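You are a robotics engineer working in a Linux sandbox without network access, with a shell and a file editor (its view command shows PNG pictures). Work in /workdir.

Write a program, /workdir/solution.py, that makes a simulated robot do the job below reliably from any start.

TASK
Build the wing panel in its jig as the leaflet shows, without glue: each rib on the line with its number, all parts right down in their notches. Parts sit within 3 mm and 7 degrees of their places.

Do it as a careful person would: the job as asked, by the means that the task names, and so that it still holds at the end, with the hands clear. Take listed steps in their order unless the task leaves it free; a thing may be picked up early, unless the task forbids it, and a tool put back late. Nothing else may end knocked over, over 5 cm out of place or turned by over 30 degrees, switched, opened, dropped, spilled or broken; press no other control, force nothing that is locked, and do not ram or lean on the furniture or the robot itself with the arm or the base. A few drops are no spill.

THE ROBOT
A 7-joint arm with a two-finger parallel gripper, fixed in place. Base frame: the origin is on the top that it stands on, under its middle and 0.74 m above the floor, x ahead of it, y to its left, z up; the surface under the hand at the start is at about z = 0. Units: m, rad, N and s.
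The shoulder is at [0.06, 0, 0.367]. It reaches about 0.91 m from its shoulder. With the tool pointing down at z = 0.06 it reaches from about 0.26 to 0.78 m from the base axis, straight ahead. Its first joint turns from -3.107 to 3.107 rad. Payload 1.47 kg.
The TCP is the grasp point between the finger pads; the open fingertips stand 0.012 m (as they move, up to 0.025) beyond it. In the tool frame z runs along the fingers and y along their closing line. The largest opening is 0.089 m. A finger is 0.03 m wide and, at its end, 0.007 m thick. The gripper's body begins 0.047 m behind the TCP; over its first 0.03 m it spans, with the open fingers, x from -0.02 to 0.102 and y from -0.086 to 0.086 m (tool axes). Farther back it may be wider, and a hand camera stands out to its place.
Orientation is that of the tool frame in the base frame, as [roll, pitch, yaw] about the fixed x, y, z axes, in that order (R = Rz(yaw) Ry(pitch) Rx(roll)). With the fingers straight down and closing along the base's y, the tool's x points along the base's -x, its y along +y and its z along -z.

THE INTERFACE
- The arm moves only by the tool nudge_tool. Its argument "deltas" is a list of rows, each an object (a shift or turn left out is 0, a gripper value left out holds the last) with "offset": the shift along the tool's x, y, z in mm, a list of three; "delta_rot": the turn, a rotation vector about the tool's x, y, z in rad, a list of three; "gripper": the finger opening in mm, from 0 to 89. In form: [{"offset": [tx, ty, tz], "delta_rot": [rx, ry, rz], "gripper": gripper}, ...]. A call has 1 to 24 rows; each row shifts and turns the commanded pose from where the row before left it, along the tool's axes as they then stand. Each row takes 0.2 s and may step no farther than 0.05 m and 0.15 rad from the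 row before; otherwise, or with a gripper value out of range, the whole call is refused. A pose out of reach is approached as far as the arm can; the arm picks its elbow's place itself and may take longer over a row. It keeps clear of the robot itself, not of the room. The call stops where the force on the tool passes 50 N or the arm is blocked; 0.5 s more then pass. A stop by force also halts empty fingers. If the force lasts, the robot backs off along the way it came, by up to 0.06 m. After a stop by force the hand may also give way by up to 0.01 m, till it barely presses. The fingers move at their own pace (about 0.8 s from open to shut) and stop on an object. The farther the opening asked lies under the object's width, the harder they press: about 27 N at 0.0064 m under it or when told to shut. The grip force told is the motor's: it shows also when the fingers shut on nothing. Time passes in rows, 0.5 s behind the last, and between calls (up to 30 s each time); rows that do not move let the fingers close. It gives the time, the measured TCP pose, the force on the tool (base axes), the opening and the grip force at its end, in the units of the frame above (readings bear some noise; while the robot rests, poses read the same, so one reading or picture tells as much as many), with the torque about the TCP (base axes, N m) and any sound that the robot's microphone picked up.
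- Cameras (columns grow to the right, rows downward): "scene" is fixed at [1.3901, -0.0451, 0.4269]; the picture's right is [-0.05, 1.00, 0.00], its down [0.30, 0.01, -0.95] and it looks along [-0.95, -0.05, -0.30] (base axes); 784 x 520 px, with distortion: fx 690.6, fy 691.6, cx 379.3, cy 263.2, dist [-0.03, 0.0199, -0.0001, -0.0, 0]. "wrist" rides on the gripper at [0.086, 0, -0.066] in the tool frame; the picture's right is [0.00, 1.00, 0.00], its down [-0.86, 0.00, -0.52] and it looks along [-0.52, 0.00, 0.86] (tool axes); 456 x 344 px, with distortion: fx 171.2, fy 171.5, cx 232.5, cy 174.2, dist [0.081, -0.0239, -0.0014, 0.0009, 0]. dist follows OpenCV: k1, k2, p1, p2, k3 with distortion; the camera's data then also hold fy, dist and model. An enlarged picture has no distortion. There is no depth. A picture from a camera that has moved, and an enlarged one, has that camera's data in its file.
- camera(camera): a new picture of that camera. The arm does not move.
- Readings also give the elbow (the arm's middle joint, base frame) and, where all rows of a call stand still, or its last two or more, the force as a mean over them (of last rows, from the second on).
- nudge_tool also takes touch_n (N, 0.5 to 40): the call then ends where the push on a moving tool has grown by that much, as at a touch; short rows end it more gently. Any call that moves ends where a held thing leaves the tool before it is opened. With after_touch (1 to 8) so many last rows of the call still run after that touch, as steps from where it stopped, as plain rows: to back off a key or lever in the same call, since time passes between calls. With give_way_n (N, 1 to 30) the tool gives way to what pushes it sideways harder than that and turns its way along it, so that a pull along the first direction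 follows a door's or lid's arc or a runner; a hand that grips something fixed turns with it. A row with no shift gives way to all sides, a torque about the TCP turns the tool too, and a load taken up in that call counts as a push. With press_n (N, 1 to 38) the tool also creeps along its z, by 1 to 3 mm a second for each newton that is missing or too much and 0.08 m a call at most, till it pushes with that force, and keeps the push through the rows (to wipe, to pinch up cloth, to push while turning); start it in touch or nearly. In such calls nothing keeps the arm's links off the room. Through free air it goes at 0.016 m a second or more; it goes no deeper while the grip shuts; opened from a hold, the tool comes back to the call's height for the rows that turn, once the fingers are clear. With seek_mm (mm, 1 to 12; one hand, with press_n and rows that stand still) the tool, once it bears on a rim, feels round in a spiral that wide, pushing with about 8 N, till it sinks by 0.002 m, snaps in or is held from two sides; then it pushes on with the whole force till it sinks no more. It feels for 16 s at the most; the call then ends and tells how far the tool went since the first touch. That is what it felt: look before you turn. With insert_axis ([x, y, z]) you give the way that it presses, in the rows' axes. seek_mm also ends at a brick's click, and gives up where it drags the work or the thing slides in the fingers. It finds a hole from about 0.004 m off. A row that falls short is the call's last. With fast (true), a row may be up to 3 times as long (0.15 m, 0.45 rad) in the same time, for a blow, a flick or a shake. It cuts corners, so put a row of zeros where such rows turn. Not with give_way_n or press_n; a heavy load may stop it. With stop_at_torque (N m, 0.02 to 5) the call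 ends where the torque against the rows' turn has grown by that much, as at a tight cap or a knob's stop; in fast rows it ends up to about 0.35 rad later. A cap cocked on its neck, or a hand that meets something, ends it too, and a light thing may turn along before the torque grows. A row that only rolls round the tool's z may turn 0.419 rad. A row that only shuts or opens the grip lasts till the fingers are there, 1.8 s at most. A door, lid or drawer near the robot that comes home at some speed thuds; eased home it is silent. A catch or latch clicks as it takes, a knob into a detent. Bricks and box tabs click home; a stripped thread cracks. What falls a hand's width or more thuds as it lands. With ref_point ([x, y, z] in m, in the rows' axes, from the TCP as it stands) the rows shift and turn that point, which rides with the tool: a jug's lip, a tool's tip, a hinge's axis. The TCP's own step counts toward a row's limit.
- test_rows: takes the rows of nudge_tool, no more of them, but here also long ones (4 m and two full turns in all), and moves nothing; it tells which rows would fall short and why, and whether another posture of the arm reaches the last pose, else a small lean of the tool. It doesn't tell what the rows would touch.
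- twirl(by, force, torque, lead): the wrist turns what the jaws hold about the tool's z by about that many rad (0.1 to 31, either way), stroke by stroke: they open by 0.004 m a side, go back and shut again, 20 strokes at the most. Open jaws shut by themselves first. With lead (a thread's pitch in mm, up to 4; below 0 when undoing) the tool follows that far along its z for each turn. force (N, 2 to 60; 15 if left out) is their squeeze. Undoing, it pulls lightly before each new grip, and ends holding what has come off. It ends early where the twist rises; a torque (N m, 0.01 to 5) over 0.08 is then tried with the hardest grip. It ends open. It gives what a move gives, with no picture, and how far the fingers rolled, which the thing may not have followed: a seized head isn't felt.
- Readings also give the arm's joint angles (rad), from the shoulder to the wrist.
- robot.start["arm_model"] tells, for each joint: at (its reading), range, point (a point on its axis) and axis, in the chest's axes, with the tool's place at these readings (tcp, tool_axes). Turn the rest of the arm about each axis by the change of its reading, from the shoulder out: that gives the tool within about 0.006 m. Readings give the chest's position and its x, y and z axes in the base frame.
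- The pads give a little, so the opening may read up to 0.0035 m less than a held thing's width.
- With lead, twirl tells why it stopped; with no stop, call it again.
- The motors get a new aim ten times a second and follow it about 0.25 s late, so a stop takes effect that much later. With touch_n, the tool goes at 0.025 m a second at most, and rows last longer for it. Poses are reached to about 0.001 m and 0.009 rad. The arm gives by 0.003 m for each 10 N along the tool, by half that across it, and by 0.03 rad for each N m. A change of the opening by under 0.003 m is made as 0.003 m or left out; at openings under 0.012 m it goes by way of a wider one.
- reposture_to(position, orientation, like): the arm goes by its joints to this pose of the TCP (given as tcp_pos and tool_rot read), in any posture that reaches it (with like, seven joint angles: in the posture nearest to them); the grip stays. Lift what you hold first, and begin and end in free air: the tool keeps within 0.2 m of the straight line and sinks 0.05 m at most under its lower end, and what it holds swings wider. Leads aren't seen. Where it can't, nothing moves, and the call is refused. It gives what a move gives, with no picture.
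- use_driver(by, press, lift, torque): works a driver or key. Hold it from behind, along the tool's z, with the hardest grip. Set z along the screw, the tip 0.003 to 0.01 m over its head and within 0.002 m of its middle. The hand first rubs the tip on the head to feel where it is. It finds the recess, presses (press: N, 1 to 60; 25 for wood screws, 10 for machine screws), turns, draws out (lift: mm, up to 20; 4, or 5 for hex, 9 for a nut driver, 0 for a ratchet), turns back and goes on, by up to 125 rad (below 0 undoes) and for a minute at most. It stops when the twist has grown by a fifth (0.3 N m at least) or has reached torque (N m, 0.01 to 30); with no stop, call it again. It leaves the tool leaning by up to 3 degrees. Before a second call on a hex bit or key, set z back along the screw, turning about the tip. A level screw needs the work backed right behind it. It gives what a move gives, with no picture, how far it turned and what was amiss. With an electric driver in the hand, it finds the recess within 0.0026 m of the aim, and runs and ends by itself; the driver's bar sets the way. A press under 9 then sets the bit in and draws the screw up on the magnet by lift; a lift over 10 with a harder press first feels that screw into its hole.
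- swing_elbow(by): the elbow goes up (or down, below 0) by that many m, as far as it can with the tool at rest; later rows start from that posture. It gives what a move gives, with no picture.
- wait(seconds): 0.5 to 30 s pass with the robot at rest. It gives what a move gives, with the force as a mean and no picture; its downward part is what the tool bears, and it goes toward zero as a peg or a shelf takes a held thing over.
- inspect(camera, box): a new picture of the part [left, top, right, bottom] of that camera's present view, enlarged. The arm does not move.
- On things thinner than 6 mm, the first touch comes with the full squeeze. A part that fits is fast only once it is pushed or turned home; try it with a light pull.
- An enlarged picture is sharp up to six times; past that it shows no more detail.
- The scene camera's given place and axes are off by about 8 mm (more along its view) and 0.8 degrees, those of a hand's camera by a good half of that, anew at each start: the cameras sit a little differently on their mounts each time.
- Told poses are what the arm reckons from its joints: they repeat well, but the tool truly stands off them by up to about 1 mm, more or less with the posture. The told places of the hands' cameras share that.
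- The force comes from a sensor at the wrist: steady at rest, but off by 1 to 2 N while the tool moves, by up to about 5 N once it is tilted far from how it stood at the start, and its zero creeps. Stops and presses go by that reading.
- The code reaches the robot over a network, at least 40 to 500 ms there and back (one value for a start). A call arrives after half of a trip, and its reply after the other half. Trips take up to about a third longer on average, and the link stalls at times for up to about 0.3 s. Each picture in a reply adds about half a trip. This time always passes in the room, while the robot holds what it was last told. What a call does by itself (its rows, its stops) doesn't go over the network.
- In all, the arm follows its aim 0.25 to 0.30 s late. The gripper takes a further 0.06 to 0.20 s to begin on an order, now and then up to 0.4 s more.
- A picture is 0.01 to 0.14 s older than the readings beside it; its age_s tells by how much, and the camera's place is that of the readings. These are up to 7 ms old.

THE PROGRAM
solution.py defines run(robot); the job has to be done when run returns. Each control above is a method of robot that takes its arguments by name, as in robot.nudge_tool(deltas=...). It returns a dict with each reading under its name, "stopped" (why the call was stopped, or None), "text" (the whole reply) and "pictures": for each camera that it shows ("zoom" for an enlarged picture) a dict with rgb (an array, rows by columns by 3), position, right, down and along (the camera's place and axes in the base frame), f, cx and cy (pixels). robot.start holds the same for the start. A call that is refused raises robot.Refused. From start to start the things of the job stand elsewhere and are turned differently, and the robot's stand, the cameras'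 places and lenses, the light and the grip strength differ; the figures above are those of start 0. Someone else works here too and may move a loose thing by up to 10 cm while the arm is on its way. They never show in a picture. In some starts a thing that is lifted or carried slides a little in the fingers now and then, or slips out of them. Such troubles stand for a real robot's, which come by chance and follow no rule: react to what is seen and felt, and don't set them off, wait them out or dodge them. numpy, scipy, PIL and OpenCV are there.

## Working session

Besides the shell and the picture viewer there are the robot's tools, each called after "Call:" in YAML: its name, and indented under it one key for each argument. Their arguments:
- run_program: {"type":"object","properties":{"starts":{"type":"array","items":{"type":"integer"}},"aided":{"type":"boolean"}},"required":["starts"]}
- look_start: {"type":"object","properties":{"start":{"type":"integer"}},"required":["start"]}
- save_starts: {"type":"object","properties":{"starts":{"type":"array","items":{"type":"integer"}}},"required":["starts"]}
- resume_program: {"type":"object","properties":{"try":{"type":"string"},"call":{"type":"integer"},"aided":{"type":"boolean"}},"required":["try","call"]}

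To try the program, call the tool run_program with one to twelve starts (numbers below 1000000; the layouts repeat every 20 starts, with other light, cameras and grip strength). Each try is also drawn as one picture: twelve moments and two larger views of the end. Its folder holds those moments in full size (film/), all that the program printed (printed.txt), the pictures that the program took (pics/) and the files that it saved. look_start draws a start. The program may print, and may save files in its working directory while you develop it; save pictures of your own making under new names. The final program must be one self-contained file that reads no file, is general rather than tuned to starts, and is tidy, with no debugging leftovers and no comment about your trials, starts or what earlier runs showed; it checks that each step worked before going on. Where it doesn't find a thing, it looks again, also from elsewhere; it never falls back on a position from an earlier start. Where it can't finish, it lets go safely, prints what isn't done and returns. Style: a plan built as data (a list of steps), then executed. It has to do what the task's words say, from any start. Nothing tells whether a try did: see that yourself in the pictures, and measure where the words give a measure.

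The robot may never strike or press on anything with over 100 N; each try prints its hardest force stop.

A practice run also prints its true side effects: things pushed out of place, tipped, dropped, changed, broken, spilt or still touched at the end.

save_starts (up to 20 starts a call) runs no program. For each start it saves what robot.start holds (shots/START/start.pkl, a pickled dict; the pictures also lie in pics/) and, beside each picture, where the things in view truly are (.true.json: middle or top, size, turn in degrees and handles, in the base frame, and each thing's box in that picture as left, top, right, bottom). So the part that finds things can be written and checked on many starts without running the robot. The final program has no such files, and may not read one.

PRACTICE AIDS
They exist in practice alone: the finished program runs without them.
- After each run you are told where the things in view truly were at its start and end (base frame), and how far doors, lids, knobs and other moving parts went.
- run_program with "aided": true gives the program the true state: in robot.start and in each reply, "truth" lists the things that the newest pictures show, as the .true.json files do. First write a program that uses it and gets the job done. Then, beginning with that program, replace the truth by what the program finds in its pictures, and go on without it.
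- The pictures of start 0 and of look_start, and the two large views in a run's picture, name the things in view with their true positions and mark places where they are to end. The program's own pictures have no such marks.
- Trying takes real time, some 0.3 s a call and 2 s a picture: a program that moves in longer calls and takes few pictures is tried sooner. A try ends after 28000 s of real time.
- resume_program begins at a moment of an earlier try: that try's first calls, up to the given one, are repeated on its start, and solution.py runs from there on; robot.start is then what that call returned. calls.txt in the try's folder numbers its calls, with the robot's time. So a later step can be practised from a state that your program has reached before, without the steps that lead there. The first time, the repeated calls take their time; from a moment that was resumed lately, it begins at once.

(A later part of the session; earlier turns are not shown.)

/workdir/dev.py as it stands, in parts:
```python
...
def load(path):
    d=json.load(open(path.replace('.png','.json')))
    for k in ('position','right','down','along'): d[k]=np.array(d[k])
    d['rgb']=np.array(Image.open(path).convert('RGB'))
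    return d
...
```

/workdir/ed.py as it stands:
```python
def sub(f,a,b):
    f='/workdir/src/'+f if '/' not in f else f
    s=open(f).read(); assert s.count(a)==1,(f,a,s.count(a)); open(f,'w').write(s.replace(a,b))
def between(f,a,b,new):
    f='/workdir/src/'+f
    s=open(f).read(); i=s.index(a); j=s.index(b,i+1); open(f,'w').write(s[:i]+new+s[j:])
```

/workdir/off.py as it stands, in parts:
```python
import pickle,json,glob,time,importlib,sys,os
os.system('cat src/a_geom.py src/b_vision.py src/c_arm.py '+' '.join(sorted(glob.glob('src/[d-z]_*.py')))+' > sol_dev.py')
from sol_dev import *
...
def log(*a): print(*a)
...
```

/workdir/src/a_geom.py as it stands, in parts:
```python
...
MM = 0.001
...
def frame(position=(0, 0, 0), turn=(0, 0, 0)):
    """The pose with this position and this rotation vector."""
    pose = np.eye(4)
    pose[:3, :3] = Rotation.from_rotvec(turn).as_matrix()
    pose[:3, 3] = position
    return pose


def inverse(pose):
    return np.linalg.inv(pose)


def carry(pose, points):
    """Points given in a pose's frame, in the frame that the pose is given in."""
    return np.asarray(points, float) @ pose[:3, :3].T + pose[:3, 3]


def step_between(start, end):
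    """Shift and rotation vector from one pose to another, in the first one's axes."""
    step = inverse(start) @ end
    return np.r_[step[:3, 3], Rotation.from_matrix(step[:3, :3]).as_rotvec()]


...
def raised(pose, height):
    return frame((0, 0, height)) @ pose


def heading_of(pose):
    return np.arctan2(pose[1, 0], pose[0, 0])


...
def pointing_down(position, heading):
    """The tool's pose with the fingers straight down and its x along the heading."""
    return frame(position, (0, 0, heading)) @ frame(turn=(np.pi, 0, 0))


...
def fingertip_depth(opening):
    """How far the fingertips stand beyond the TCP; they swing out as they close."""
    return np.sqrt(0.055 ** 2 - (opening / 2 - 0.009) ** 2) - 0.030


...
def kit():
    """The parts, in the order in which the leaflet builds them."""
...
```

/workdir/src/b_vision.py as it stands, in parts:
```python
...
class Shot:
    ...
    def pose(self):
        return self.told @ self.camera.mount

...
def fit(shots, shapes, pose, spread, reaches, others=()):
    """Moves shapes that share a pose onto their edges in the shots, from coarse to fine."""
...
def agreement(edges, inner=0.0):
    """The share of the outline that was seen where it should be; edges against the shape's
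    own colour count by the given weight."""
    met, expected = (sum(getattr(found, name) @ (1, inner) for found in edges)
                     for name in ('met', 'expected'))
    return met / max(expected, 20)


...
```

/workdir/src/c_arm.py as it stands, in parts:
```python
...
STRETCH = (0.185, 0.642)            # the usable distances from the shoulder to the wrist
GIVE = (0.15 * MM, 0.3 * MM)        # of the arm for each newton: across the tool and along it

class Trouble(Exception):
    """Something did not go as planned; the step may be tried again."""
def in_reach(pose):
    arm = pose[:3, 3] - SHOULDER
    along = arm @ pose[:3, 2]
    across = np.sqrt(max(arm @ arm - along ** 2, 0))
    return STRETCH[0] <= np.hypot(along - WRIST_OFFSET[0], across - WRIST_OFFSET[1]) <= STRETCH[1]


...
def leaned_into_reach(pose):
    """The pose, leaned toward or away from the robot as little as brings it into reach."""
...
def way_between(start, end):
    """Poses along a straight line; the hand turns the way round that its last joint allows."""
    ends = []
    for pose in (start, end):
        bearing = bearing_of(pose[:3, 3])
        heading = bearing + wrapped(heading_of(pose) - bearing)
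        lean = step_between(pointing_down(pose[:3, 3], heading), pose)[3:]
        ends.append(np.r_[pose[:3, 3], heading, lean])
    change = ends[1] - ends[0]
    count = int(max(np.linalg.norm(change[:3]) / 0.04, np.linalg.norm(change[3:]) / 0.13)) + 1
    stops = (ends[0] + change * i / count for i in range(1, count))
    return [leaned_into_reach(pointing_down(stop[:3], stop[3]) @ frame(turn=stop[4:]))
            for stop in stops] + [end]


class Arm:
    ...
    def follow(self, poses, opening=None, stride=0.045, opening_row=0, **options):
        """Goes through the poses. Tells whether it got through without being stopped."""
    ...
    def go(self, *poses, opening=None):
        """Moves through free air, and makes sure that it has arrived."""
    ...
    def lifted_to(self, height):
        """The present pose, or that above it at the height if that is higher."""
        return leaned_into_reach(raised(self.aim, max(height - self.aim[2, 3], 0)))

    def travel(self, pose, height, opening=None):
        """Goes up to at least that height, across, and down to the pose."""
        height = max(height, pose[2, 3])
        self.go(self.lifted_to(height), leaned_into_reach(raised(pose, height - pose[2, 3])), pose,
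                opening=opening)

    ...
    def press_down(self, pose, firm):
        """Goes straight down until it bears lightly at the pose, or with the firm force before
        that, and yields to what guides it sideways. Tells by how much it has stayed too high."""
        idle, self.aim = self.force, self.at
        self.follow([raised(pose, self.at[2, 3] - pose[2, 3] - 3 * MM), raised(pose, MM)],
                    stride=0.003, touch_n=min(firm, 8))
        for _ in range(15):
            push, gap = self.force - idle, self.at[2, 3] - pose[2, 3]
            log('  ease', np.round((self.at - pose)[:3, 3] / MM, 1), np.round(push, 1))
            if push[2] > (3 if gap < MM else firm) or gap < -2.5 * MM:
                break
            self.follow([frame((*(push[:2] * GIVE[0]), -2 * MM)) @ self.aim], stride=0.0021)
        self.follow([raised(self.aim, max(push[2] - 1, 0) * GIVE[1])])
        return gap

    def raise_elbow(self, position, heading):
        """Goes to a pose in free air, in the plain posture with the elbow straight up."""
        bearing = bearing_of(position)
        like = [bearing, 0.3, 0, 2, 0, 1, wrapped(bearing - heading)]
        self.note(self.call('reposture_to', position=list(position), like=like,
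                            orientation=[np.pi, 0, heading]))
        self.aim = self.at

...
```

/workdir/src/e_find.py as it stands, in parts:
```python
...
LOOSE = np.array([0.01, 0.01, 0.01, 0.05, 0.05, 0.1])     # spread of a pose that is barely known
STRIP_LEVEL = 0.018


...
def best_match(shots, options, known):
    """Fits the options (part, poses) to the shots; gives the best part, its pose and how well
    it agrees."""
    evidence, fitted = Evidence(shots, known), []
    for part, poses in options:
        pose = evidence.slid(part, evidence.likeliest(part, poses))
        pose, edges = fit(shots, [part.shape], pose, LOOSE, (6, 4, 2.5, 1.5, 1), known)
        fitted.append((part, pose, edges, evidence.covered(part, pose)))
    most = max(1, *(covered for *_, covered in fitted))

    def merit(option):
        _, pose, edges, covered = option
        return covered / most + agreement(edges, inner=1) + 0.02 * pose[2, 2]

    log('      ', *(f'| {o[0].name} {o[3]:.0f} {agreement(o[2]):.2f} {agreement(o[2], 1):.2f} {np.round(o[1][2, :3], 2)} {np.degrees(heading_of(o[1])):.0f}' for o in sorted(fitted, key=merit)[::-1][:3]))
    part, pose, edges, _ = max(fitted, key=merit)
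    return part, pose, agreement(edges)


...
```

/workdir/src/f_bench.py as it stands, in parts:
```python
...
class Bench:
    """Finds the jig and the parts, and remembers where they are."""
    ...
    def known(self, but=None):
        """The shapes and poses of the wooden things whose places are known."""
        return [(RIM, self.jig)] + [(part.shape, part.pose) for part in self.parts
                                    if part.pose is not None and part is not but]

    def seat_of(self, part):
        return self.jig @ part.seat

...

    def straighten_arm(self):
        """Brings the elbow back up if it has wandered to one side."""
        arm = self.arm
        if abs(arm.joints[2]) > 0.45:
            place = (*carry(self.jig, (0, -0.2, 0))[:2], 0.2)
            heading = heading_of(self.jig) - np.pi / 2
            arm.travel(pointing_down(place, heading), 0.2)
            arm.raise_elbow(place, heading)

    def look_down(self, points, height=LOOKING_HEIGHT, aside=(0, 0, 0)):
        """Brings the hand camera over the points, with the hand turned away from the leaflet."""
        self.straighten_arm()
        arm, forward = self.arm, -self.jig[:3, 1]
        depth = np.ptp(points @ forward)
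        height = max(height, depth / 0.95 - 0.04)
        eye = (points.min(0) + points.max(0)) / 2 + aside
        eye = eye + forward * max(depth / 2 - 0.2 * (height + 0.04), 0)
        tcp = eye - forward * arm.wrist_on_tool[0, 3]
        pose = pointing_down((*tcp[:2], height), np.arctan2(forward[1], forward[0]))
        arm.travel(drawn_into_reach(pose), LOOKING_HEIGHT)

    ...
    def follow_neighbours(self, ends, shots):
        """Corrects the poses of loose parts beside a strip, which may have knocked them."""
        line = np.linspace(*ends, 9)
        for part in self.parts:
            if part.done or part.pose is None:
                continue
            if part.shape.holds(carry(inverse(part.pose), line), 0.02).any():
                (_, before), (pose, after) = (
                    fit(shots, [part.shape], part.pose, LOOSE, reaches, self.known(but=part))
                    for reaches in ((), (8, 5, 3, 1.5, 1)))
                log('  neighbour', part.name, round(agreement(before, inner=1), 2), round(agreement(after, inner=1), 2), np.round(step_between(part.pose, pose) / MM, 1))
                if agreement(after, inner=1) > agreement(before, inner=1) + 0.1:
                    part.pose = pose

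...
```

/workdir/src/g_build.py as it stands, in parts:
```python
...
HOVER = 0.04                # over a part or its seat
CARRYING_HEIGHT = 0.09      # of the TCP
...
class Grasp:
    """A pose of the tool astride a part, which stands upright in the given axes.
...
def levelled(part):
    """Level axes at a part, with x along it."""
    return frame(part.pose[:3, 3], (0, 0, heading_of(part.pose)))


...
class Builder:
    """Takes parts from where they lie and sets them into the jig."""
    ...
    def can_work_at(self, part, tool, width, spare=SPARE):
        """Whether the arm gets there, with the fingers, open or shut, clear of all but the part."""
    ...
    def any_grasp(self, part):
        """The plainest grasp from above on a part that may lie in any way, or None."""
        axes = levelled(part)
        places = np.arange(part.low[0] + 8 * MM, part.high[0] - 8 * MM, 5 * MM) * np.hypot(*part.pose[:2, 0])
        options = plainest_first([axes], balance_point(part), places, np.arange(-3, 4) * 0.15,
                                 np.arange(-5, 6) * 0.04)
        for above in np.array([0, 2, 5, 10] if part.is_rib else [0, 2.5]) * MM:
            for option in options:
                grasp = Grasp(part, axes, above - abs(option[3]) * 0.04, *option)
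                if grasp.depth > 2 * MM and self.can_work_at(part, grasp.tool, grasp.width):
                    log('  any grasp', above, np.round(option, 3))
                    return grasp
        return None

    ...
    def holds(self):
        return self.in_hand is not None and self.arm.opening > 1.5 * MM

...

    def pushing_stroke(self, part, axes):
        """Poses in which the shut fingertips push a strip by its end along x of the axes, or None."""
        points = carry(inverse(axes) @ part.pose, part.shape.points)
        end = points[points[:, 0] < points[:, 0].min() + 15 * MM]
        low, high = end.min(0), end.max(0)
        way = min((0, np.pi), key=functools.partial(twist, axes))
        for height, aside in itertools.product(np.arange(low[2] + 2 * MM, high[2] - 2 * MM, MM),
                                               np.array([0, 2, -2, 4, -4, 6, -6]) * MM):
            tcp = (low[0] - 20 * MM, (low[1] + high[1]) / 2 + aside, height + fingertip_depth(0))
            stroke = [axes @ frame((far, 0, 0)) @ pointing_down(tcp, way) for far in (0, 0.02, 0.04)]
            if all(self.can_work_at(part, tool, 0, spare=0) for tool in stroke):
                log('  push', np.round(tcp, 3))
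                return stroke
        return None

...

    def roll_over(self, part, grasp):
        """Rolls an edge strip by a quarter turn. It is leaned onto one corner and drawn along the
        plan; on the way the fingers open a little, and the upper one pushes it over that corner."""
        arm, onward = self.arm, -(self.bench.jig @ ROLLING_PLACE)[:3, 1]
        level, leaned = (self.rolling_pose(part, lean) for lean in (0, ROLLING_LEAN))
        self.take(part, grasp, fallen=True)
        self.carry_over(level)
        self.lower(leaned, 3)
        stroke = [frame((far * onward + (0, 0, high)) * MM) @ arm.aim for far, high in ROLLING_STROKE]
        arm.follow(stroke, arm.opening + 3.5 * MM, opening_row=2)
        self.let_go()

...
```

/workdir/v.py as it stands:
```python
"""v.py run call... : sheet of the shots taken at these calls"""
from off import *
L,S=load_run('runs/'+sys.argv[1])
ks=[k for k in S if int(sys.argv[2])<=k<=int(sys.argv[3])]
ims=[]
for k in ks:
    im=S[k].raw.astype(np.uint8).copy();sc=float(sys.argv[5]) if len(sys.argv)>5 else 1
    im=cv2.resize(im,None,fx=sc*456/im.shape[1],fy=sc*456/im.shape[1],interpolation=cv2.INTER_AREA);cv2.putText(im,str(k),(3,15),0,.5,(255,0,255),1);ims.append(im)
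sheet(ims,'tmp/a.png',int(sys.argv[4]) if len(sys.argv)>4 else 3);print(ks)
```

```bash
cd /workdir && sed -n '/^\[74\]/,/^\[240\]/p' runs/031_start6/log.txt | cut -c1-130 | grep -v "refit\|misfit\||" | head -75; cat tmp/pre.py | head -40
```

```text
[74] DROPPED at [ 0.441 -0.147  0.061]
[74]   ease [-6.2 -7.3  1.1] [-10.7 -10.2   3.9]
[75]   ease [-6.4 -7.3  1.1] [-9.  -7.2  7.9]
[76]   ease [-6.5 -7.4  0.9] [-9.  -5.2 12.5]
[94]   identify [ 0.432 -0.153  0.018] leading edge 0.91
[94]   roll -89 [ -0. -32.   9.]
[96]   hover 0.97 [-0.1  0.   0.3 -0.   0.9 -1.8]
[98]   ease [-0.2  0.4  1.4] [-0.1 -0.1 -0.1]
[99]   ease [-0.5  0.3 -0.7] [-0.3 -0.1  0. ]
[100]   ease [-0.4  0.5 -3. ] [-0.5 -0.2  0.4]
[103]   shut 0.0133 [-0.1  0.1  1.  -3.6  1.1  1.1] [-0.1 -0.7  0.9]
[107]   ease [-0.   0.6  0.5] [ 0.7 -0.7  0.4]
[108]   ease [ 0.1  0.4 -0.4] [-0.2  0.2  4. ]
[122]   identify [ 0.378 -0.213  0.018] leading edge 0.98
[122]   roll -87 [-3. 49.  6.]
[124]   hover 0.86 [-0.1  0.6  0.6 -0.1 -0.   0.1]
[126]   ease [-0.   0.7  1.2] [-0.1  0.  -0.3]
[127]   ease [-0.2  0.6 -1. ] [-0.4 -0.2 -0.2]
[128]   ease [-0.3  0.8 -3.3] [-0.1  0.  -0.4]
[131]   shut 0.0137 [-0.9 -0.3  1.1 -3.6  2.3 -0.9] [0.3 0.  0.3]
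[135]   ease [-0.4  0.6 -0.1] [-0.2 -0.1  0.3]
[136]   ease [-0.2  0.7 -0.3] [-0.6  0.8  3.7]
[150]   identify [ 0.375 -0.214  0.018] leading edge 0.98
[150]   roll -89 [-1. 52.  6.]
[152]   hover 0.93 [-0.1  0.1  0.4  0.  -0.2  0.2]
[154]   ease [ 0.2 -0.7  1.5] [ 0.1  0.  -0.7]
[155]   ease [ 0.2 -0.6 -0.6] [ 0.   0.4 -0.4]
[156]   ease [ 0.1 -0.5 -2.6] [ 0.2  0.2 -0.5]
[159]   shut 0.0133 [ 0.6  0.5  0.5 -4.6  4.4  0.5] [ 0.4 -0.3  0.3]
[163]   ease [-0.4  0.6  0. ] [0.1 0.5 0.2]
[164]   ease [-0.3  0.5 -0.9] [-0.5  0.6  3.6]
[178]   identify [ 0.378 -0.212  0.018] leading edge 0.98
[178]   roll -88 [-2. 49.  7.]
[180]   hover 0.89 [-0.1  0.1  0.5 -0.   0.7 -0.6]
[182]   ease [ 0.  -0.5  1. ] [ 0.4 -0.2  0.2]
[183]   ease [ 0.2 -1.  -1.1] [ 0.1 -0.2  0.3]
[184]   ease [ 0.2 -0.7 -3.2] [0.6 0.  0.2]
[187]   shut 0.0137 [ 0.7  0.4  1.  -0.6  1.8  0. ] [0.3 0.2 0.1]
[191]   ease [-0.2  0.5  0.6] [-0.3  0.2  1.1]
[192]   ease [ 0.1  0.3 -0.4] [-0.6  0.7  3.8]
[206]   identify [ 0.383 -0.209  0.018] leading edge 0.98
[206]   roll -88 [-3. 43.  7.]
[208]   hover 0.9 [-0.1 -0.6  0.6  0.1  0.4 -3.1]
[210]   ease [-0.   0.   0.1] [ 0.   0.2 -0.1]
[211]   ease [-0.2  0.  -1.1] [ 0.2  0.1 -0.3]
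[212]   ease [-0.2  0.4 -3.1] [-0.1  0.   0. ]
[215]   shut 0.0137 [-0.1  0.1  1.3 -0.4 -0.6 -2.2] [0.1 0.1 0.3]
[219]   ease [-0.5  0.1  1. ] [0.1 0.1 1.3]
[220]   ease [-0.3  0.2  0.2] [-0.2  0.5  5. ]
[224] TROUBLE the leading edge does not come to sit right
[225] leading edge
[235]   identify [ 0.384 -0.209  0.018] leading edge 0.94
[235]   roll 0 [-4. 41.  7.]
[235]   grasp [0.    3.142 0.    0.   ]
[237]   hover 0.97 [ 0.1  0.4  0.1  0.  -0.1 -1.2]
[239]   shut 0.0133 [-1.1  0.8 -0.   2.4 -1.4  3.2] [0.3 0.  0.2]
[243]   in hand 0.96 0 0 [ 0.3 -0.   0.1 -0.  -0.6 -0. ]
[245]   ease [ 0.5 -0.5  1.4] [-0.5  0.1  0.8]
[246]   ease [ 0.5 -0.5  1.3] [-2.1  0.6  5.2]
[247]   ease [ 0.4 -0.4 -0.2] [-1.7  1.5  6.9]
[257] lower spar
[263]   roll 1 [   1. -130.    4.]
[263]   grasp [0.    3.142 0.    0.   ]
[265]   hover 1.0 [-0.   0.4  0.5  0.1 -0.  -0.6]
[267]   shut 0.008 [ 0.6 -0.4  0.4  2.3 -6.3  2. ] [-0.2  0.   0.4]
[271] DROPPED at [ 0.477 -0.111  0.072]
[271] TROUBLE dropped on purpose
[272] lower spar
[280]   neighbour trailing edge 0.85 0.94 [ -0.   -0.4  -0.  -27.6   0.3  -0.1]
[280]   identify [ 0.461 -0.127  0.018] lower spar 0.99
[280]   roll 1 [  0. -68.  -8.]
[280]   push [-0.181  0.004  0.026]
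[291]   roll 1 [-36. -67.  -8.]
[291]   push [-0.181  0.006  0.026]
[300]   roll 0 [-73. -69.  -8.]
_roll_of=roll_of
def _roll(b,p,k):
    global roll_of
    b.bench.locate(p);r=_roll_of(p);log('POSE',p.name,round(np.degrees(r)),np.round(carry(inverse(b.bench.jig)@p.pose,p.middle)/MM))
    f=r
    while (f>0)!=k or abs(f)<0.7: f+=2*np.pi*(1 if k else -1)
    roll_of=lambda part:f
    try: b.roll_over(p,b.rolling_grasp(p))
    finally: roll_of=_roll_of
def _run(robot):
    b=Builder(robot);b.bench.find_jig();b.bench.measure_jig()
    plan=make_plan(b)
    def rolls(p,k,n):
        for i in range(n): _roll(b,p,k)
    K=bool(b.bench.jig[0,3]>0.46)
    execute(b,[('r',lambda:rolls(b.parts[0],True,1))]+plan[2:3]+[('r',lambda:rolls(b.parts[2],K,2))]+plan[4:5])
TRIES=2
```

```bash
cd /workdir && cat rollsim2.py | head -90; for s in 1 8 11; do grep -A8 -m1 "  push" runs/031_start$s/log.txt | grep -v ease | cut -c1-120 | tail -n 3; grep -A14 -m1 "any grasp" runs/031_start$s/log.txt | grep shut; grep -B2 -A3 -m1 "neighbour" runs/031_start$s/log.txt | cut -c1-230 | grep "|"; done
```

```text
import mujoco,numpy as np,itertools,sys
from multiprocessing import Pool
SEC={'LE':[[(-6.5,0),(0.5,0),(0.5,14),(-2.5,13),(-5.2,11),(-6.5,8)],[(0.5,0),(6.5,0),(6.5,14),(0.5,14)]],
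     'TE':[[(-0.5,0),(6.5,0),(6.5,9.5),(-0.5,11)],[(-6.5,0),(-0.5,0),(-0.5,11),(-6.5,11)]]}
def rot(a): return np.array([[np.cos(a),-np.sin(a)],[np.sin(a),np.cos(a)]])
def trial(name,roll,lean,a,d,v,slope,mp,mg,t_open,far=36,static=False,view=False):
    # 2D coords (y,z); onward = -y ; positive rotation about x brings roll toward 0 from below
    sec=[np.array(s,float) for s in SEC[name]]
    if roll>0: sec=[s*(-1,1) for s in sec];r0=-roll
    else: r0=roll
    P=np.vstack(sec)@rot(np.radians(r0)).T;lo,hi=P.min(0),P.max(0);w=hi[0]-lo[0]
    org=np.array([(lo[0]+hi[0])/2,lo[1]])
    R=rot(lean);Q=(P-org)@R.T
    F=np.array([-w/2-7,a])@R.T
    z0=-min(Q[:,1].min(),F[1])+0.05
    pos=(-org)@R.T+(0,z0);hp=np.array([0,a])@R.T+(0,z0)
    mesh=''.join('<mesh name="m%d" vertex="%s"/>'%(i,' '.join('%g %g %g'%(x,y/1e3,z/1e3) for x in(-.16,.16) for y,z in s)) for i,s in enumerate(sec))
    xml=f'''<mujoco><compiler angle="radian"/><option timestep="0.001" cone="elliptic" impratio="5" integrator="implicitfast"/><default><geom solref="0.004 1" solimp="0.95 0.99 0.001"/></default><asset>{mesh}</asset>
<worldbody><geom type="plane" size="1 1 1" friction="{mg}" contype="1" conaffinity="1"/>
<body pos="0 {pos[0]/1e3} {pos[1]/1e3}" euler="{np.radians(r0)+lean} 0 0"><freejoint/><geom type="mesh" mesh="m0" density="300" friction="{mg}"/><geom type="mesh" mesh="m1" density="265" friction="{mg}"/></body>
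<body pos="0 {hp[0]/1e3} {hp[1]/1e3}" gravcomp="1"><inertial pos="0 0 0" mass="1" diaginertia=".01 .01 .01"/><joint name="y" type="slide" axis="0 1 0"/><joint name="z" type="slide" axis="0 0 1"/>
<body euler="{lean} 0 0" gravcomp="1">
<body pos="0 {-(w/2+3.5)/1e3} 0.0065" gravcomp="1"><joint name="a" type="slide" axis="0 -1 0"/><geom type="box" size=".015 .0035 .0065" mass=".1" friction="{mp}" priority="1"/></body>
<body pos="0 {(w/2+3.5)/1e3} 0.0065" gravcomp="1"><joint name="b" type="slide" axis="0 1 0"/><geom type="box" size=".015 .0035 .0065" mass=".1" friction="{mp}" priority="1"/></body>
</body></body></worldbody><actuator><position joint="y" kp="6000" kv="160"/><position joint="z" kp="4000" kv="130"/><position joint="a" kp="20000" kv="90"/><position joint="b" kp="20000" kv="90"/></actuator></mujoco>'''
    m=mujoco.MjModel.from_xml_string(xml);D=mujoco.MjData(m)
    D.ctrl[2:]=-0.0002
    rows=np.array([(0,0)]+list(v),float);tt=np.arange(len(rows))*.2;x1=np.zeros(2);x2=np.zeros(2)
    for i in range(int((tt[-1]+.7)*1000)//5):
        t=D.time;aim=np.array([np.interp(t-.12,tt,rows[:,k]) for k in (0,1)])
        x1+=(aim-x1)*.005/.065;x2+=(x1-x2)*.005/.065
        D.ctrl[0]=-x2[0]/1e3;D.ctrl[1]=x2[1]/1e3
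        D.ctrl[2:]=np.clip((t-slope*.2-t_open)*55-0.2,-0.2,d/2)/1e3
        mujoco.mj_step(m,D,5)
    M=D.xmat[1].reshape(3,3);r=np.degrees(np.arctan2(M[2,1],M[2,2]))
    return (r-r0+90)%360-90
CASES=[('LE',-90),('LE',90),('LE',141),('LE',165),('LE',-180),('TE',-90),('TE',90),('TE',180),('TE',-180),('TE',-168)]
def job(p):
    rng=np.random.default_rng(1);out=[]
    for name,roll in CASES:
        n=0
        for k in range(N):
            x=trial(name,roll,p[0],p[1]+rng.uniform(-1,1),p[2],p[3],p[4],rng.uniform(.7,1.3),rng.uniform(.3,.7),rng.uniform(.06,.24))
            n+= abs(x-abs(roll))<10 if abs(roll)==90 else x>35
        out.append(int(n))
    return p,out
N=4
if __name__=='__main__':
    ps=eval(sys.argv[1]);N=int(sys.argv[2]);print(CASES)
    with Pool(2) as P:
        for p,o in sorted(P.map(job,list(ps)),key=lambda r:-sum(r[1]))[:int(sys.argv[3])]: print(p,o,sum(o))
[106]   roll -89 [ -24. -124.    7.]
[106]   any grasp 0.0 [-0.138  3.142  0.     0.   ]
[108]   hover 0.84 [ 0.2 -0.5 -0.4  0.   0.2  2.2]
[115]   shut 0.014 [-0.4  0.   1.3 -1.6  0.  -1.8] [0.  0.1 0.7]
[64]        | rib 7 7475 0.90 0.91 [-0. -0.  1.] 15 | rib 8 7285 0.85 0.88 [-0.01 -0.01  1.  ] 15 | rib 6 7297 0.83 0.84 [ 0.02 -0.    1.  ] 15
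[68]        | rib 3 301 1.00 0.48 [ 0.    0.13 -0.99] -45 | rib 4 278 1.00 0.54 [ 0.01 -0.12 -0.99] 135 | rib 3 289 1.00 0.50 [ 0.01 -0.12 -0.99] 135
[72]        | rib 2 6282 0.96 0.97 [-0.   -0.01  1.  ] 15 | rib 3 6159 0.90 0.92 [-0.01 -0.01  1.  ] 15 | rib 1 6147 0.90 0.92 [ 0.01 -0.01  1.  ] 15
[97]   roll -90 [  30. -109.    7.]
[97]   any grasp 0.0 [0.142 3.142 0.    0.   ]
[99]   hover 1.0 [ 0.3  0.1 -0.1 -0.   0.5 -1.1]
[106]   shut 0.014 [-0.3  0.4  1.6  8.6 -0.  -6.1] [ 0.3 -0.3  0.1]
[84]        | leading edge 25278 0.94 0.92 [-0.   -1.    0.01] 135 | leading edge 25287 0.77 0.77 [ 0.   -1.    0.05] -45 | leading edge 24600 0.71 0.69 [ 0.   -0.06  1.  ] -45
[88]   roll -89 [ -39. -117.    7.]
[88]   any grasp 0.0 [-0.143  3.142  0.     0.   ]
[90]   hover 1.0 [ 0.1  0.   0.2 -0.   0.3  1.9]
[97]   shut 0.0139 [ 0.2 -0.8  0.7  1.6 -2.   2.7] [ 0.   0.2 -0.3]
[79]        | leading edge 23183 0.96 0.97 [ 0.   -1.    0.02] 132 | leading edge 23062 0.82 0.79 [-0.   -1.    0.03] -48 | leading edge 22294 0.77 0.73 [ 0.   -0.05  1.  ] -48
```

```bash
cd /workdir && sed -n '/^\[97\]/,/^\[165\]/p' runs/031_start8/log.txt | cut -c1-200 | grep -v ease; sed -n '/^\[64\]/,/^\[76\]/p' runs/031_start1/log.txt | cut -c1-120 | grep -v "|"; python3 v.py 031_start8 96 125 4 0.8
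```

```text
[97]   refit leading edge [0.9  0.92 1.   1.  ] [-0.2  0.1 -0.   0.8 -2.6  0.7]
[97]   misfit 85.4
[97]   roll -90 [  30. -109.    7.]
[97]   any grasp 0.0 [0.142 3.142 0.    0.   ]
[99]   hover 1.0 [ 0.3  0.1 -0.1 -0.   0.5 -1.1]
[106]   shut 0.014 [-0.3  0.4  1.6  8.6 -0.  -6.1] [ 0.3 -0.3  0.1]
[110]     ~ nudge_tool stopped in row 11: the force on the tool changed by as much as was asked; the commanded pose now lies on the row's line, as far along as the tool got []
[120]   refit leading edge [0.34 0.41 0.66 0.57] [ 17.3  -1.1  -8.4 -38.1 -28.8   9.4]
[128]        | leading edge 25499 0.90 0.92 [-0. -0.  1.] 129 | leading edge 25034 0.84 0.78 [ 0.   -0.02 -1.  ] -51 | leading edge 24457 0.78 0.77 [ 0.   -1.   -0.07] -51
[128]   identify [ 0.433 -0.228  0.018] leading edge 0.9
[132]        | rib 2 5542 0.92 0.94 [-0.01  0.    1.  ] 41 | rib 1 5480 0.89 0.92 [ 0.03 -0.01  1.  ] 40 | rib 3 5469 0.87 0.91 [-0.03  0.    1.  ] 41
[132]   identify [ 0.243 -0.026  0.018] rib 2 0.92
[132]   misfit 128.3
[132]   roll 0 [-1. 68.  7.]
[132]   grasp [0.    3.142 0.    0.   ]
[134]   hover 0.97 [ 0.5  0.4 -0.2 -0.   0.  -1.4]
[136]   shut 0.0132 [-0.5  0.3 -0.1  2.7  2.6  5.4] [ 0.1 -0.2  0. ]
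[140]   in hand 0.87 0 0 [ 0.4 -0.  -0.  -0.  -2.3 -0. ]
[154]   refit leading edge [0.95 0.95 0.89 0.94 0.9 ] [-0.4  0.6  0.3 20.4  0.2  0.6]
[154]   misfit 0.8
[154] lower spar
[160]   refit lower spar [0.99 0.99 1.   1.  ] [ 0.1 -0.  -0.  -2.4  1.7 -0.6]
[160]   misfit 131.0
[160]   roll 0 [ -11. -130.    4.]
[160]   grasp [0.    3.142 0.    0.   ]
[162]   hover 1.0 [-0.2  0.1  0.4 -0.   0.  -0.7]
[164]   shut 0.008 [ 1.1 -0.1 -0.3  0.8 -2.4 -0.6] [ 0.3 -0.2  0.1]
[168] DROPPED at [ 0.581 -0.094  0.071]
[168] TROUBLE dropped on purpose
[169] lower spar
[177]        | lower spar 16481 0.99 1.00 [-0.   -0.01  1.  ] 135
[177]   identify [ 0.579 -0.093  0.018] lower spar 0.99
[177]   misfit 130.6
[177]   roll 0 [ -10. -130.    4.]
[177]   grasp [0.    3.142 0.    0.   ]
[179]   hover 1.0 [-0.3  0.1  0.3  0.   0.1 -1. ]
[181]   shut 0.008 [ 0.4  0.4 -0.2 -0.6 -0.4 -1.4] [0.4 0.  0.3]
[185]   in hand 0.95 0 0 [ 0.7  0.  -0.4  0.  -3.3  0. ]
[199]   refit lower spar [0.92 0.97 0.99 0.97 0.89] [-0.7  0.8  0.2 54.4  0.2  0.8]
[199]   misfit 1.2
[199] trailing edge
[205]   refit trailing edge [0.93 0.96 0.94 0.88] [-0.   0.4 -0.5 -3.   0.4  2.3]
[205]   misfit 210.2
[205]   roll 1 [-10. -93.   6.]
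[205]   grasp [0.    3.142 0.    0.   ]
[207]   hover 0.94 [ 0.3  0.2  0.2  0.   0.1 -0.7]
[209]   shut 0.0128 [-0.6 -0.4 -0.5  0.2  1.5  0.6] [0.2 0.  0.3]
[213] DROPPED at [ 0.524 -0.146  0.071]
[213] TROUBLE dropped on purpose
[214] trailing edge
[222]   neighbour top spar 0.77 0.94 [  0.   -0.5   0.  -12.4  -1.6   0.5]
[222]        | trailing edge 24441 0.93 0.94 [-0.03 -0.05 -1.  ] 150 | trailing edge 24307 0.84 0.84 [ 0.03 -0.05  1.  ] -30 | trailing edge 23684 0.77 0.82 [-0.03 -0.19 -0.98] 150
[222]   identify [ 0.566 -0.093  0.018] trailing edge 0.93
[222]   misfit 294.1
[222]   roll 183 [   2. -120.    9.]
[224]   hover 0.87 [ 0.3  0.1  0.2 -0.  -0.2  0.1]
[231]   shut 0.0128 [-0.5 -0.5  1.  -3.5 -1.  -3.2] [ 0.1 -0.1  0.5]
[251]        | trailing edge 20761 0.95 0.95 [ 0.    1.   -0.02] -53 | trailing edge 19660 0.92 0.87 [ 0.    1.   -0.09] 127 | trailing edge 19311 0.76 0.69 [-0.    0.98 -0.2 ] 127
[251]   identify [ 0.45  -0.214  0.018] trailing edge 0.95
[251]   misfit 335.0
[251]   roll 91 [-5. 46.  7.]
[253]   hover 1.0 [-0.1  0.3  0.1  0.1 -0.6  3.2]
[261]   shut 0.0108 [-0.1  0.8  2.7 -1.6  5.7 -3.1] [ 0.  -0.1  0.2]
[280]        | trailing edge 20821 0.97 0.95 [ 0.    1.   -0.01] -52 | trailing edge 19537 0.91 0.86 [ 0.    1.   -0.09] 128 | trailing edge 19064 0.75 0.68 [ 0.    0.98 -0.2 ] 128
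[280]   identify [ 0.45  -0.213  0.018] trailing edge 0.97
[280]   misfit 335.1
[280]   roll 91 [-4. 46.  7.]
[282]   hover 0.99 [-0.2 -0.3  0.1  0.1  0.  -1.8]
[289]   shut 0.0104 [ 0.3 -0.1  1.2 -1.6 -0.5 -1.5] [0.  0.1 0.5]
[308]        | trailing edge 23675 0.91 0.93 [0.   0.01 1.  ] -52 | trailing edge 23561 0.84 0.84 [ 0.    0.01 -1.  ] 128 | trailing edge 23657 0.81 0.80 [ 0.   -0.09 -1.  ] 128
[308]   identify [ 0.451 -0.211  0.018] trailing edge 0.91
[308]   misfit 337.8
[308]   roll 0 [-2. 44.  6.]
[308]   grasp [0.    3.142 0.    0.   ]
[310]   hover 0.91 [-0.7  0.6  0.1  0.  -0.1 -0.8]
[312]   shut 0.0128 [-1.3 -0.5 -0.9  6.1 -1.1 -1.8] [0.  0.1 0.3]
[319]   in hand 0.91 0 0 [-0.9 -0.  -0.5 -0.  -1.1  0. ]
[335]   refit trailing edge [0.95 0.94 0.97 0.87 0.9 ] [-0.6 -0.   0.3 12.   0.8  1.9]
[335]   misfit 0.9
[348]   over leading edge 0.9 0.89 1.2
[348]   over lower spar 0.91 0.92 1.3
[348]   over trailing edge 0.91 0.93 1.1
[64]   identify [ 0.234 -0.004  0.018] rib 7 0.9
[68]   neighbour lower spar 0.95 1.0 [ -0.5   0.3   0.4 -14.6  -0.3  -0.4]
[68]   identify [0.466 0.036 0.018] rib 3 1.0
[72]   identify [0.211 0.025 0.018] rib 2 0.96
[96, 97, 99, 116, 117, 119, 120, 122, 124, 125]
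```

View /workdir/tmp/a.png

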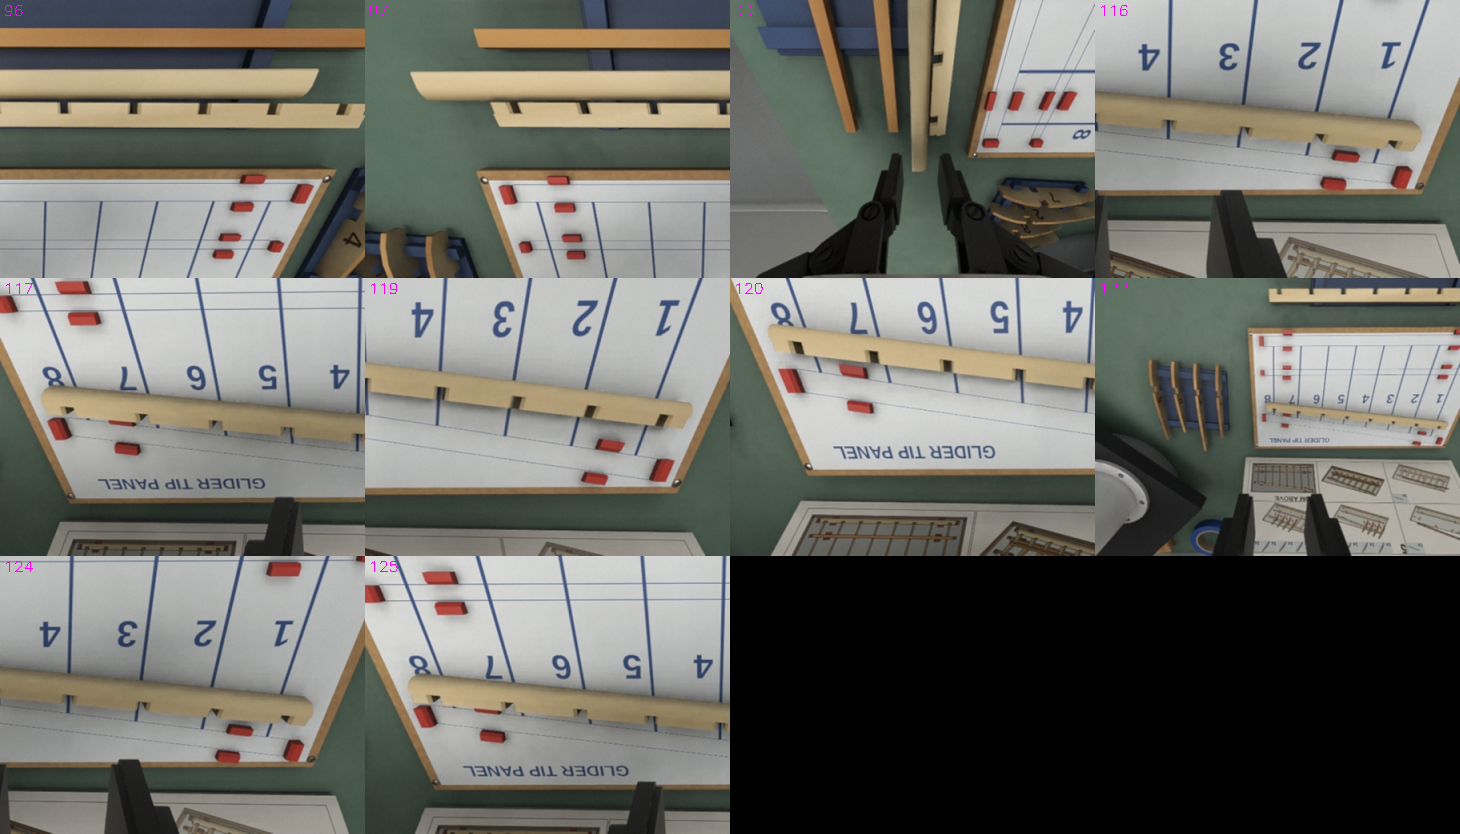

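```bash
cd /workdir && python3 - <<'EOF'
from ed import *
g='g_build.py'
sub('e_find.py',"    return part, pose, agreement(edges)\n","    return part, pose, min(agreement(edges), agreement(edges, inner=1))\n")
sub('e_find.py',"STRIP_LEVEL = 0.018\n","SHOVED = np.array([0.01, 0.01, 0.0003, 0.02, 0.002, 0.1])  # and of a part that has been knocked\nSTRIP_LEVEL = 0.018\n")
sub('f_bench.py',"fit(shots, [part.shape], part.pose, LOOSE, reaches, self.known(but=part))","fit(shots, [part.shape], part.pose, SHOVED, reaches, self.known(but=part))")
sub(g,"        for above in np.array([0, 2, 5, 10] if part.is_rib else [0, 2.5]) * MM:","        for above in np.array([0, 2, 5, 10]) * MM if part.is_rib else [0.3 * part.high[2]]:")
between(g,"    def pushing_stroke(","    def roll_over(",'''    def way_out(self, part, axes):
        """How far a strip has to go along x of the axes for the fingers to get at its end, or None."""
        way = min((0, np.pi), key=functools.partial(twist, axes))
        grasp = Grasp(part, axes, 0.3 * part.high[2], part.high[0] - 9 * MM, way, 0, 0)
        for far in np.arange(10, 80, 2) * MM:
            if all(self.can_work_at(part, frame(shift * axes[:3, 0]) @ grasp.tool, grasp.width)
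                   for shift in (far - 3 * MM, far + 3 * MM)):
                return far
        return None

    def pushing_stroke(self, part, axes, far):
        """Poses in which the shut fingertips push a strip so far along x of the axes, or None."""
        points = carry(inverse(axes) @ part.pose, part.shape.points)
        end = points[points[:, 0] < points[:, 0].min() + 15 * MM]
        low, high = end.min(0), end.max(0)
        way = min((0, np.pi), key=functools.partial(twist, axes))
        for height, aside in itertools.product(np.arange(low[2] + 2 * MM, high[2] - 2 * MM, MM),
                                               np.array([0, 2, -2, 4, -4, 6, -6]) * MM):
            tcp = (low[0] - 15 * MM, (low[1] + high[1]) / 2 + aside, height + fingertip_depth(0))
            stroke = [axes @ frame((shift, 0, 0)) @ pointing_down(tcp, way)
                      for shift in np.linspace(-5 * MM, far, 4)]
            if all(self.can_work_at(part, tool, 0, spare=0) for tool in stroke):
                log('  push', np.round(tcp, 3), far)
                return stroke
        return None

    def push_out(self, part):
        """Pushes a hemmed-in strip along its length, so that one end stands free of its neighbours."""
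        arm = self.arm
        both_ways = (levelled(part) @ frame(turn=(0, 0, turn)) for turn in (0, np.pi))
        ways_out = [(far, axes) for axes in both_ways if (far := self.way_out(part, axes))]
        for far, axes in sorted(ways_out, key=lambda way_out: way_out[0]):
            if stroke := self.pushing_stroke(part, axes, far):
                arm.travel(raised(stroke[0], HOVER), CARRYING_HEIGHT, opening=0)
                if arm.follow(stroke, touch_n=5):
                    part.pose = frame(far * axes[:3, 0]) @ part.pose
                else:
                    self.bad_grasps.append(stroke[0])
                arm.go(arm.lifted_to(CARRYING_HEIGHT))
                return
        raise Trouble(f'the fingers cannot get at the {part.name}')

''')
sub('c_arm.py',"""        lean = step_between(pointing_down(pose[:3, 3], heading), pose)[3:]
""","""        lean = step_between(inverse(pose), inverse(pointing_down(pose[:3, 3], heading)))[3:]
""")
sub('c_arm.py',"""    return [leaned_into_reach(pointing_down(stop[:3], stop[3]) @ frame(turn=stop[4:]))
""","""    return [leaned_into_reach(frame(stop[:3], stop[4:]) @ pointing_down((0, 0, 0), stop[3]))
""")
sub('c_arm.py',"""            if push[2] > (3 if gap < MM else firm) or gap < -2.5 * MM:
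""","""            if push[2] > (3 if gap < MM else firm) or gap < -2.5 * MM or self.opening < SHUT:
""")
sub('c_arm.py',"""GIVE = (""","""SHUT = 1.5 * MM                     # the fingers hold nothing at a smaller opening
GIVE = (""")
sub(g,"self.arm.opening > 1.5 * MM","self.arm.opening > SHUT")
between('f_bench.py',"    def straighten_arm(self):","    def look_down(",'''    def straighten_arm(self):
        """Goes back to the plain posture if the elbow has wandered or the wrist has flipped."""
        arm = self.arm
        if abs(arm.joints[2]) > 0.45 or abs(arm.joints[4]) > 1.3:
            place = (*carry(self.jig, (0, -0.2, 0))[:2], 0.2)
            with contextlib.suppress(Trouble):
                arm.travel(frame(place - arm.aim[:3, 3]) @ arm.aim, 0.2)
            arm.raise_elbow(place, heading_of(self.jig) - np.pi / 2)

''')
EOF
cat > t24.py <<'EOF'
from off import *
np.set_printoptions(suppress=True,linewidth=200,precision=3)
import sol_dev; sol_dev.log=lambda *a:None
a=pointing_down((.5,0,.1),2.4)@frame(turn=(.2,.45,0));b=pointing_down((.4,.1,.16),.8)
for p in [a]+way_between(a,b): print(p[:3,3],p[:3,2],round(heading_of(p),2))
seen=set()
for d in sorted(glob.glob('runs/0*_start*'))[::-1]:
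    n=int(d.split('start')[1])%20
    try: L=pickle.load(open(d+'/log.pkl','rb'))
    except Exception: continue
    if n in seen or 'first' not in L or any(v is None for k,v in L['first'].items() if 'rib' in k): continue
    seen.add(n)
    B=Builder.__new__(Builder);B.parts=kit();B.bench=Bench(None,B.parts);B.bench.jig=L['jig'];B.bad_grasps=[]
    for p in B.parts: p.pose=L['first'][p.name]
    B.parts[0].pose=B.bench.seat_of(B.parts[0]);s=B.parts[1];out=[]
    for v in (-64,-70,-76,-82):
        s.pose=L['jig']@frame((0,v*MM,-12*MM));o=[]
        for t in (0,np.pi):
            ax=levelled(s)@frame(turn=(0,0,t));far=B.way_out(s,ax)
            o.append('--' if far is None else '%d%s'%(far/MM,'' if B.pushing_stroke(s,ax,far) else 'x'))
        out.append('/'.join(o))
    print(n,out)
EOF
python3 t24.py
```

```text
[0.5 0.  0.1] [-0.448  0.15  -0.881] 2.35
[0.492 0.008 0.105] [-0.416  0.14  -0.898] 2.23
[0.485 0.015 0.109] [-0.383  0.13  -0.914] 2.11
[0.477 0.023 0.114] [-0.35   0.12  -0.929] 1.99
[0.469 0.031 0.118] [-0.316  0.109 -0.942] 1.88
[0.462 0.038 0.123] [-0.282  0.098 -0.954] 1.76
[0.454 0.046 0.128] [-0.248  0.086 -0.965] 1.65
[0.446 0.054 0.132] [-0.213  0.074 -0.974] 1.53
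[0.438 0.062 0.137] [-0.178  0.063 -0.982] 1.41
[0.431 0.069 0.142] [-0.142  0.05  -0.989] 1.29
[0.423 0.077 0.146] [-0.107  0.038 -0.994] 1.17
[0.415 0.085 0.151] [-0.071  0.026 -0.997] 1.05
[0.408 0.092 0.155] [-0.036  0.013 -0.999] 0.92
[0.4  0.1  0.16] [ 0. -0. -1.] 0.8
8 ['52x/--', '52/--', '52/--', '52x/--']
7 ['52x/--', '52/--', '52/--', '52/--']
6 ['--/--', '--/--', '--/--', '--/--']
5 ['52x/--', '52/--', '52/--', '60/--']
2 ['--/--', '--/--', '--/--', '--/--']
11 ['52x/--', '52/--', '52/--', '52x/--']
10 ['52x/--', '52/--', '52/--', '52x/--']
1 ['52x/52x', '52/52', '52/52', '52/52']
0 ['--/52x', '--/52', '52/54', '52/54']
4 ['52x/52x', '52x/52', '62x/52', '62x/52']
3 ['--/--', '--/52x', '--/70x', '--/70x']
19 ['--/--', '--/--', '--/--', '--/--']
18 ['52x/--', '52/52', '52/52', '52/52x']
17 ['52x/--', '52/--', '52/--', '52/--']
16 ['--/--', '52x/--', '52x/--', '52x/--']
15 ['52x/52x', '52/52', '52/52', '52/--']
13 ['52x/--', '52/--', '--/--', '--/--']
12 ['--/52x', '--/52x', '--/52x', '--/52x']
```

```bash
cd /workdir && cat > t25.py <<'EOF'
from off import *
seen=set()
for d in sorted(glob.glob('runs/0*_start*'))[::-1]:
    n=int(d.split('start')[1])%20
    try: L=pickle.load(open(d+'/log.pkl','rb'))
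    except Exception: continue
    if n in seen or 'first' not in L or any(v is None for k,v in L['first'].items() if 'rib' in k): continue
    seen.add(n);J=inverse(L['jig'])
    P=np.vstack([carry(J@L['first'][p.name],p.shape.points) for p in kit() if p.is_rib])/MM
    m=(P[:,1]<-44)
    f=lambda q:(round(np.abs(q[:,0]).min()),round(q[:,1].min())) if len(q) else None
    te=carry(J@L['first']['trailing edge'],[(-.161,0,0),(.161,0,0)])/MM if L['first']['trailing edge'] is not None else 0
    print(n,f(P[m&(P[:,0]<0)]),f(P[m&(P[:,0]>0)]),np.round(te[:,:2]).tolist(),'jig',np.round(L['jig'][:2,3],3), 'reach',[in_reach(L['jig']@pointing_down((u,-.07,.015),0)) for u in (-.2,-.18,.18,.2)])
EOF
python3 t25.py
```

```text
8 (218, -67) None [[-171.0, -94.0], [151.0, -94.0]] jig [ 0.481 -0.178] reach [np.True_, np.True_, np.True_, np.True_]
7 (222, -69) (271, -92) [[-180.0, -108.0], [142.0, -104.0]] jig [ 0.48  -0.176] reach [np.True_, np.True_, np.True_, np.True_]
6 (214, -67) (217, -73) [[-158.0, -89.0], [163.0, -100.0]] jig [ 0.411 -0.177] reach [np.True_, np.True_, np.True_, np.True_]
5 (215, -68) (220, -181) [[-132.0, -98.0], [190.0, -109.0]] jig [ 0.446 -0.14 ] reach [np.True_, np.True_, np.True_, np.True_]
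2 (218, -94) (218, -80) [[-134.0, -100.0], [188.0, -97.0]] jig [ 0.41  -0.176] reach [np.True_, np.True_, np.True_, np.True_]
11 (222, -69) (224, -69) [[-163.0, -95.0], [159.0, -113.0]] jig [ 0.48  -0.176] reach [np.True_, np.True_, np.True_, np.True_]
10 (222, -68) (257, -91) [[-168.0, -96.0], [154.0, -87.0]] jig [ 0.48  -0.176] reach [np.True_, np.True_, np.True_, np.True_]
1 (224, -88) (304, -51) [[-142.0, -110.0], [180.0, -108.0]] jig [ 0.445 -0.141] reach [np.True_, np.True_, np.True_, np.True_]
0 None (222, -139) [[-183.0, -105.0], [139.0, -107.0]] jig [ 0.446 -0.141] reach [np.True_, np.True_, np.True_, np.True_]
4 None (248, -134) [[-130.0, -89.0], [192.0, -103.0]] jig [ 0.481 -0.176] reach [np.True_, np.True_, np.True_, np.True_]
3 (246, -52) (220, -147) [[-199.0, -106.0], [122.0, -89.0]] jig [ 0.482 -0.176] reach [np.True_, np.True_, np.True_, np.True_]
19 (217, -78) (209, -177) [[-189.0, -109.0], [133.0, -99.0]] jig [ 0.447 -0.141] reach [np.True_, np.True_, np.True_, np.True_]
18 (223, -66) None [[-164.0, -114.0], [158.0, -96.0]] jig [ 0.481 -0.177] reach [np.True_, np.True_, np.True_, np.True_]
17 (222, -68) None [[-143.0, -104.0], [179.0, -110.0]] jig [ 0.48  -0.177] reach [np.True_, np.True_, np.True_, np.True_]
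16 (210, -91) (238, -180) [[-160.0, -86.0], [161.0, -110.0]] jig [ 0.411 -0.176] reach [np.True_, np.True_, np.True_, np.True_]
15 None (303, -55) [[-213.0, -109.0], [109.0, -103.0]] jig [ 0.48  -0.174] reach [np.True_, np.True_, np.True_, np.True_]
13 (222, -70) (278, -71) [[-49.0, -102.0], [273.0, -107.0]] jig [ 0.482 -0.178] reach [np.True_, np.True_, np.True_, np.True_]
12 (223, -63) (197, -149) [[-149.0, -114.0], [172.0, -93.0]] jig [ 0.375 -0.14 ] reach [np.True_, np.True_, np.True_, np.False_]
```

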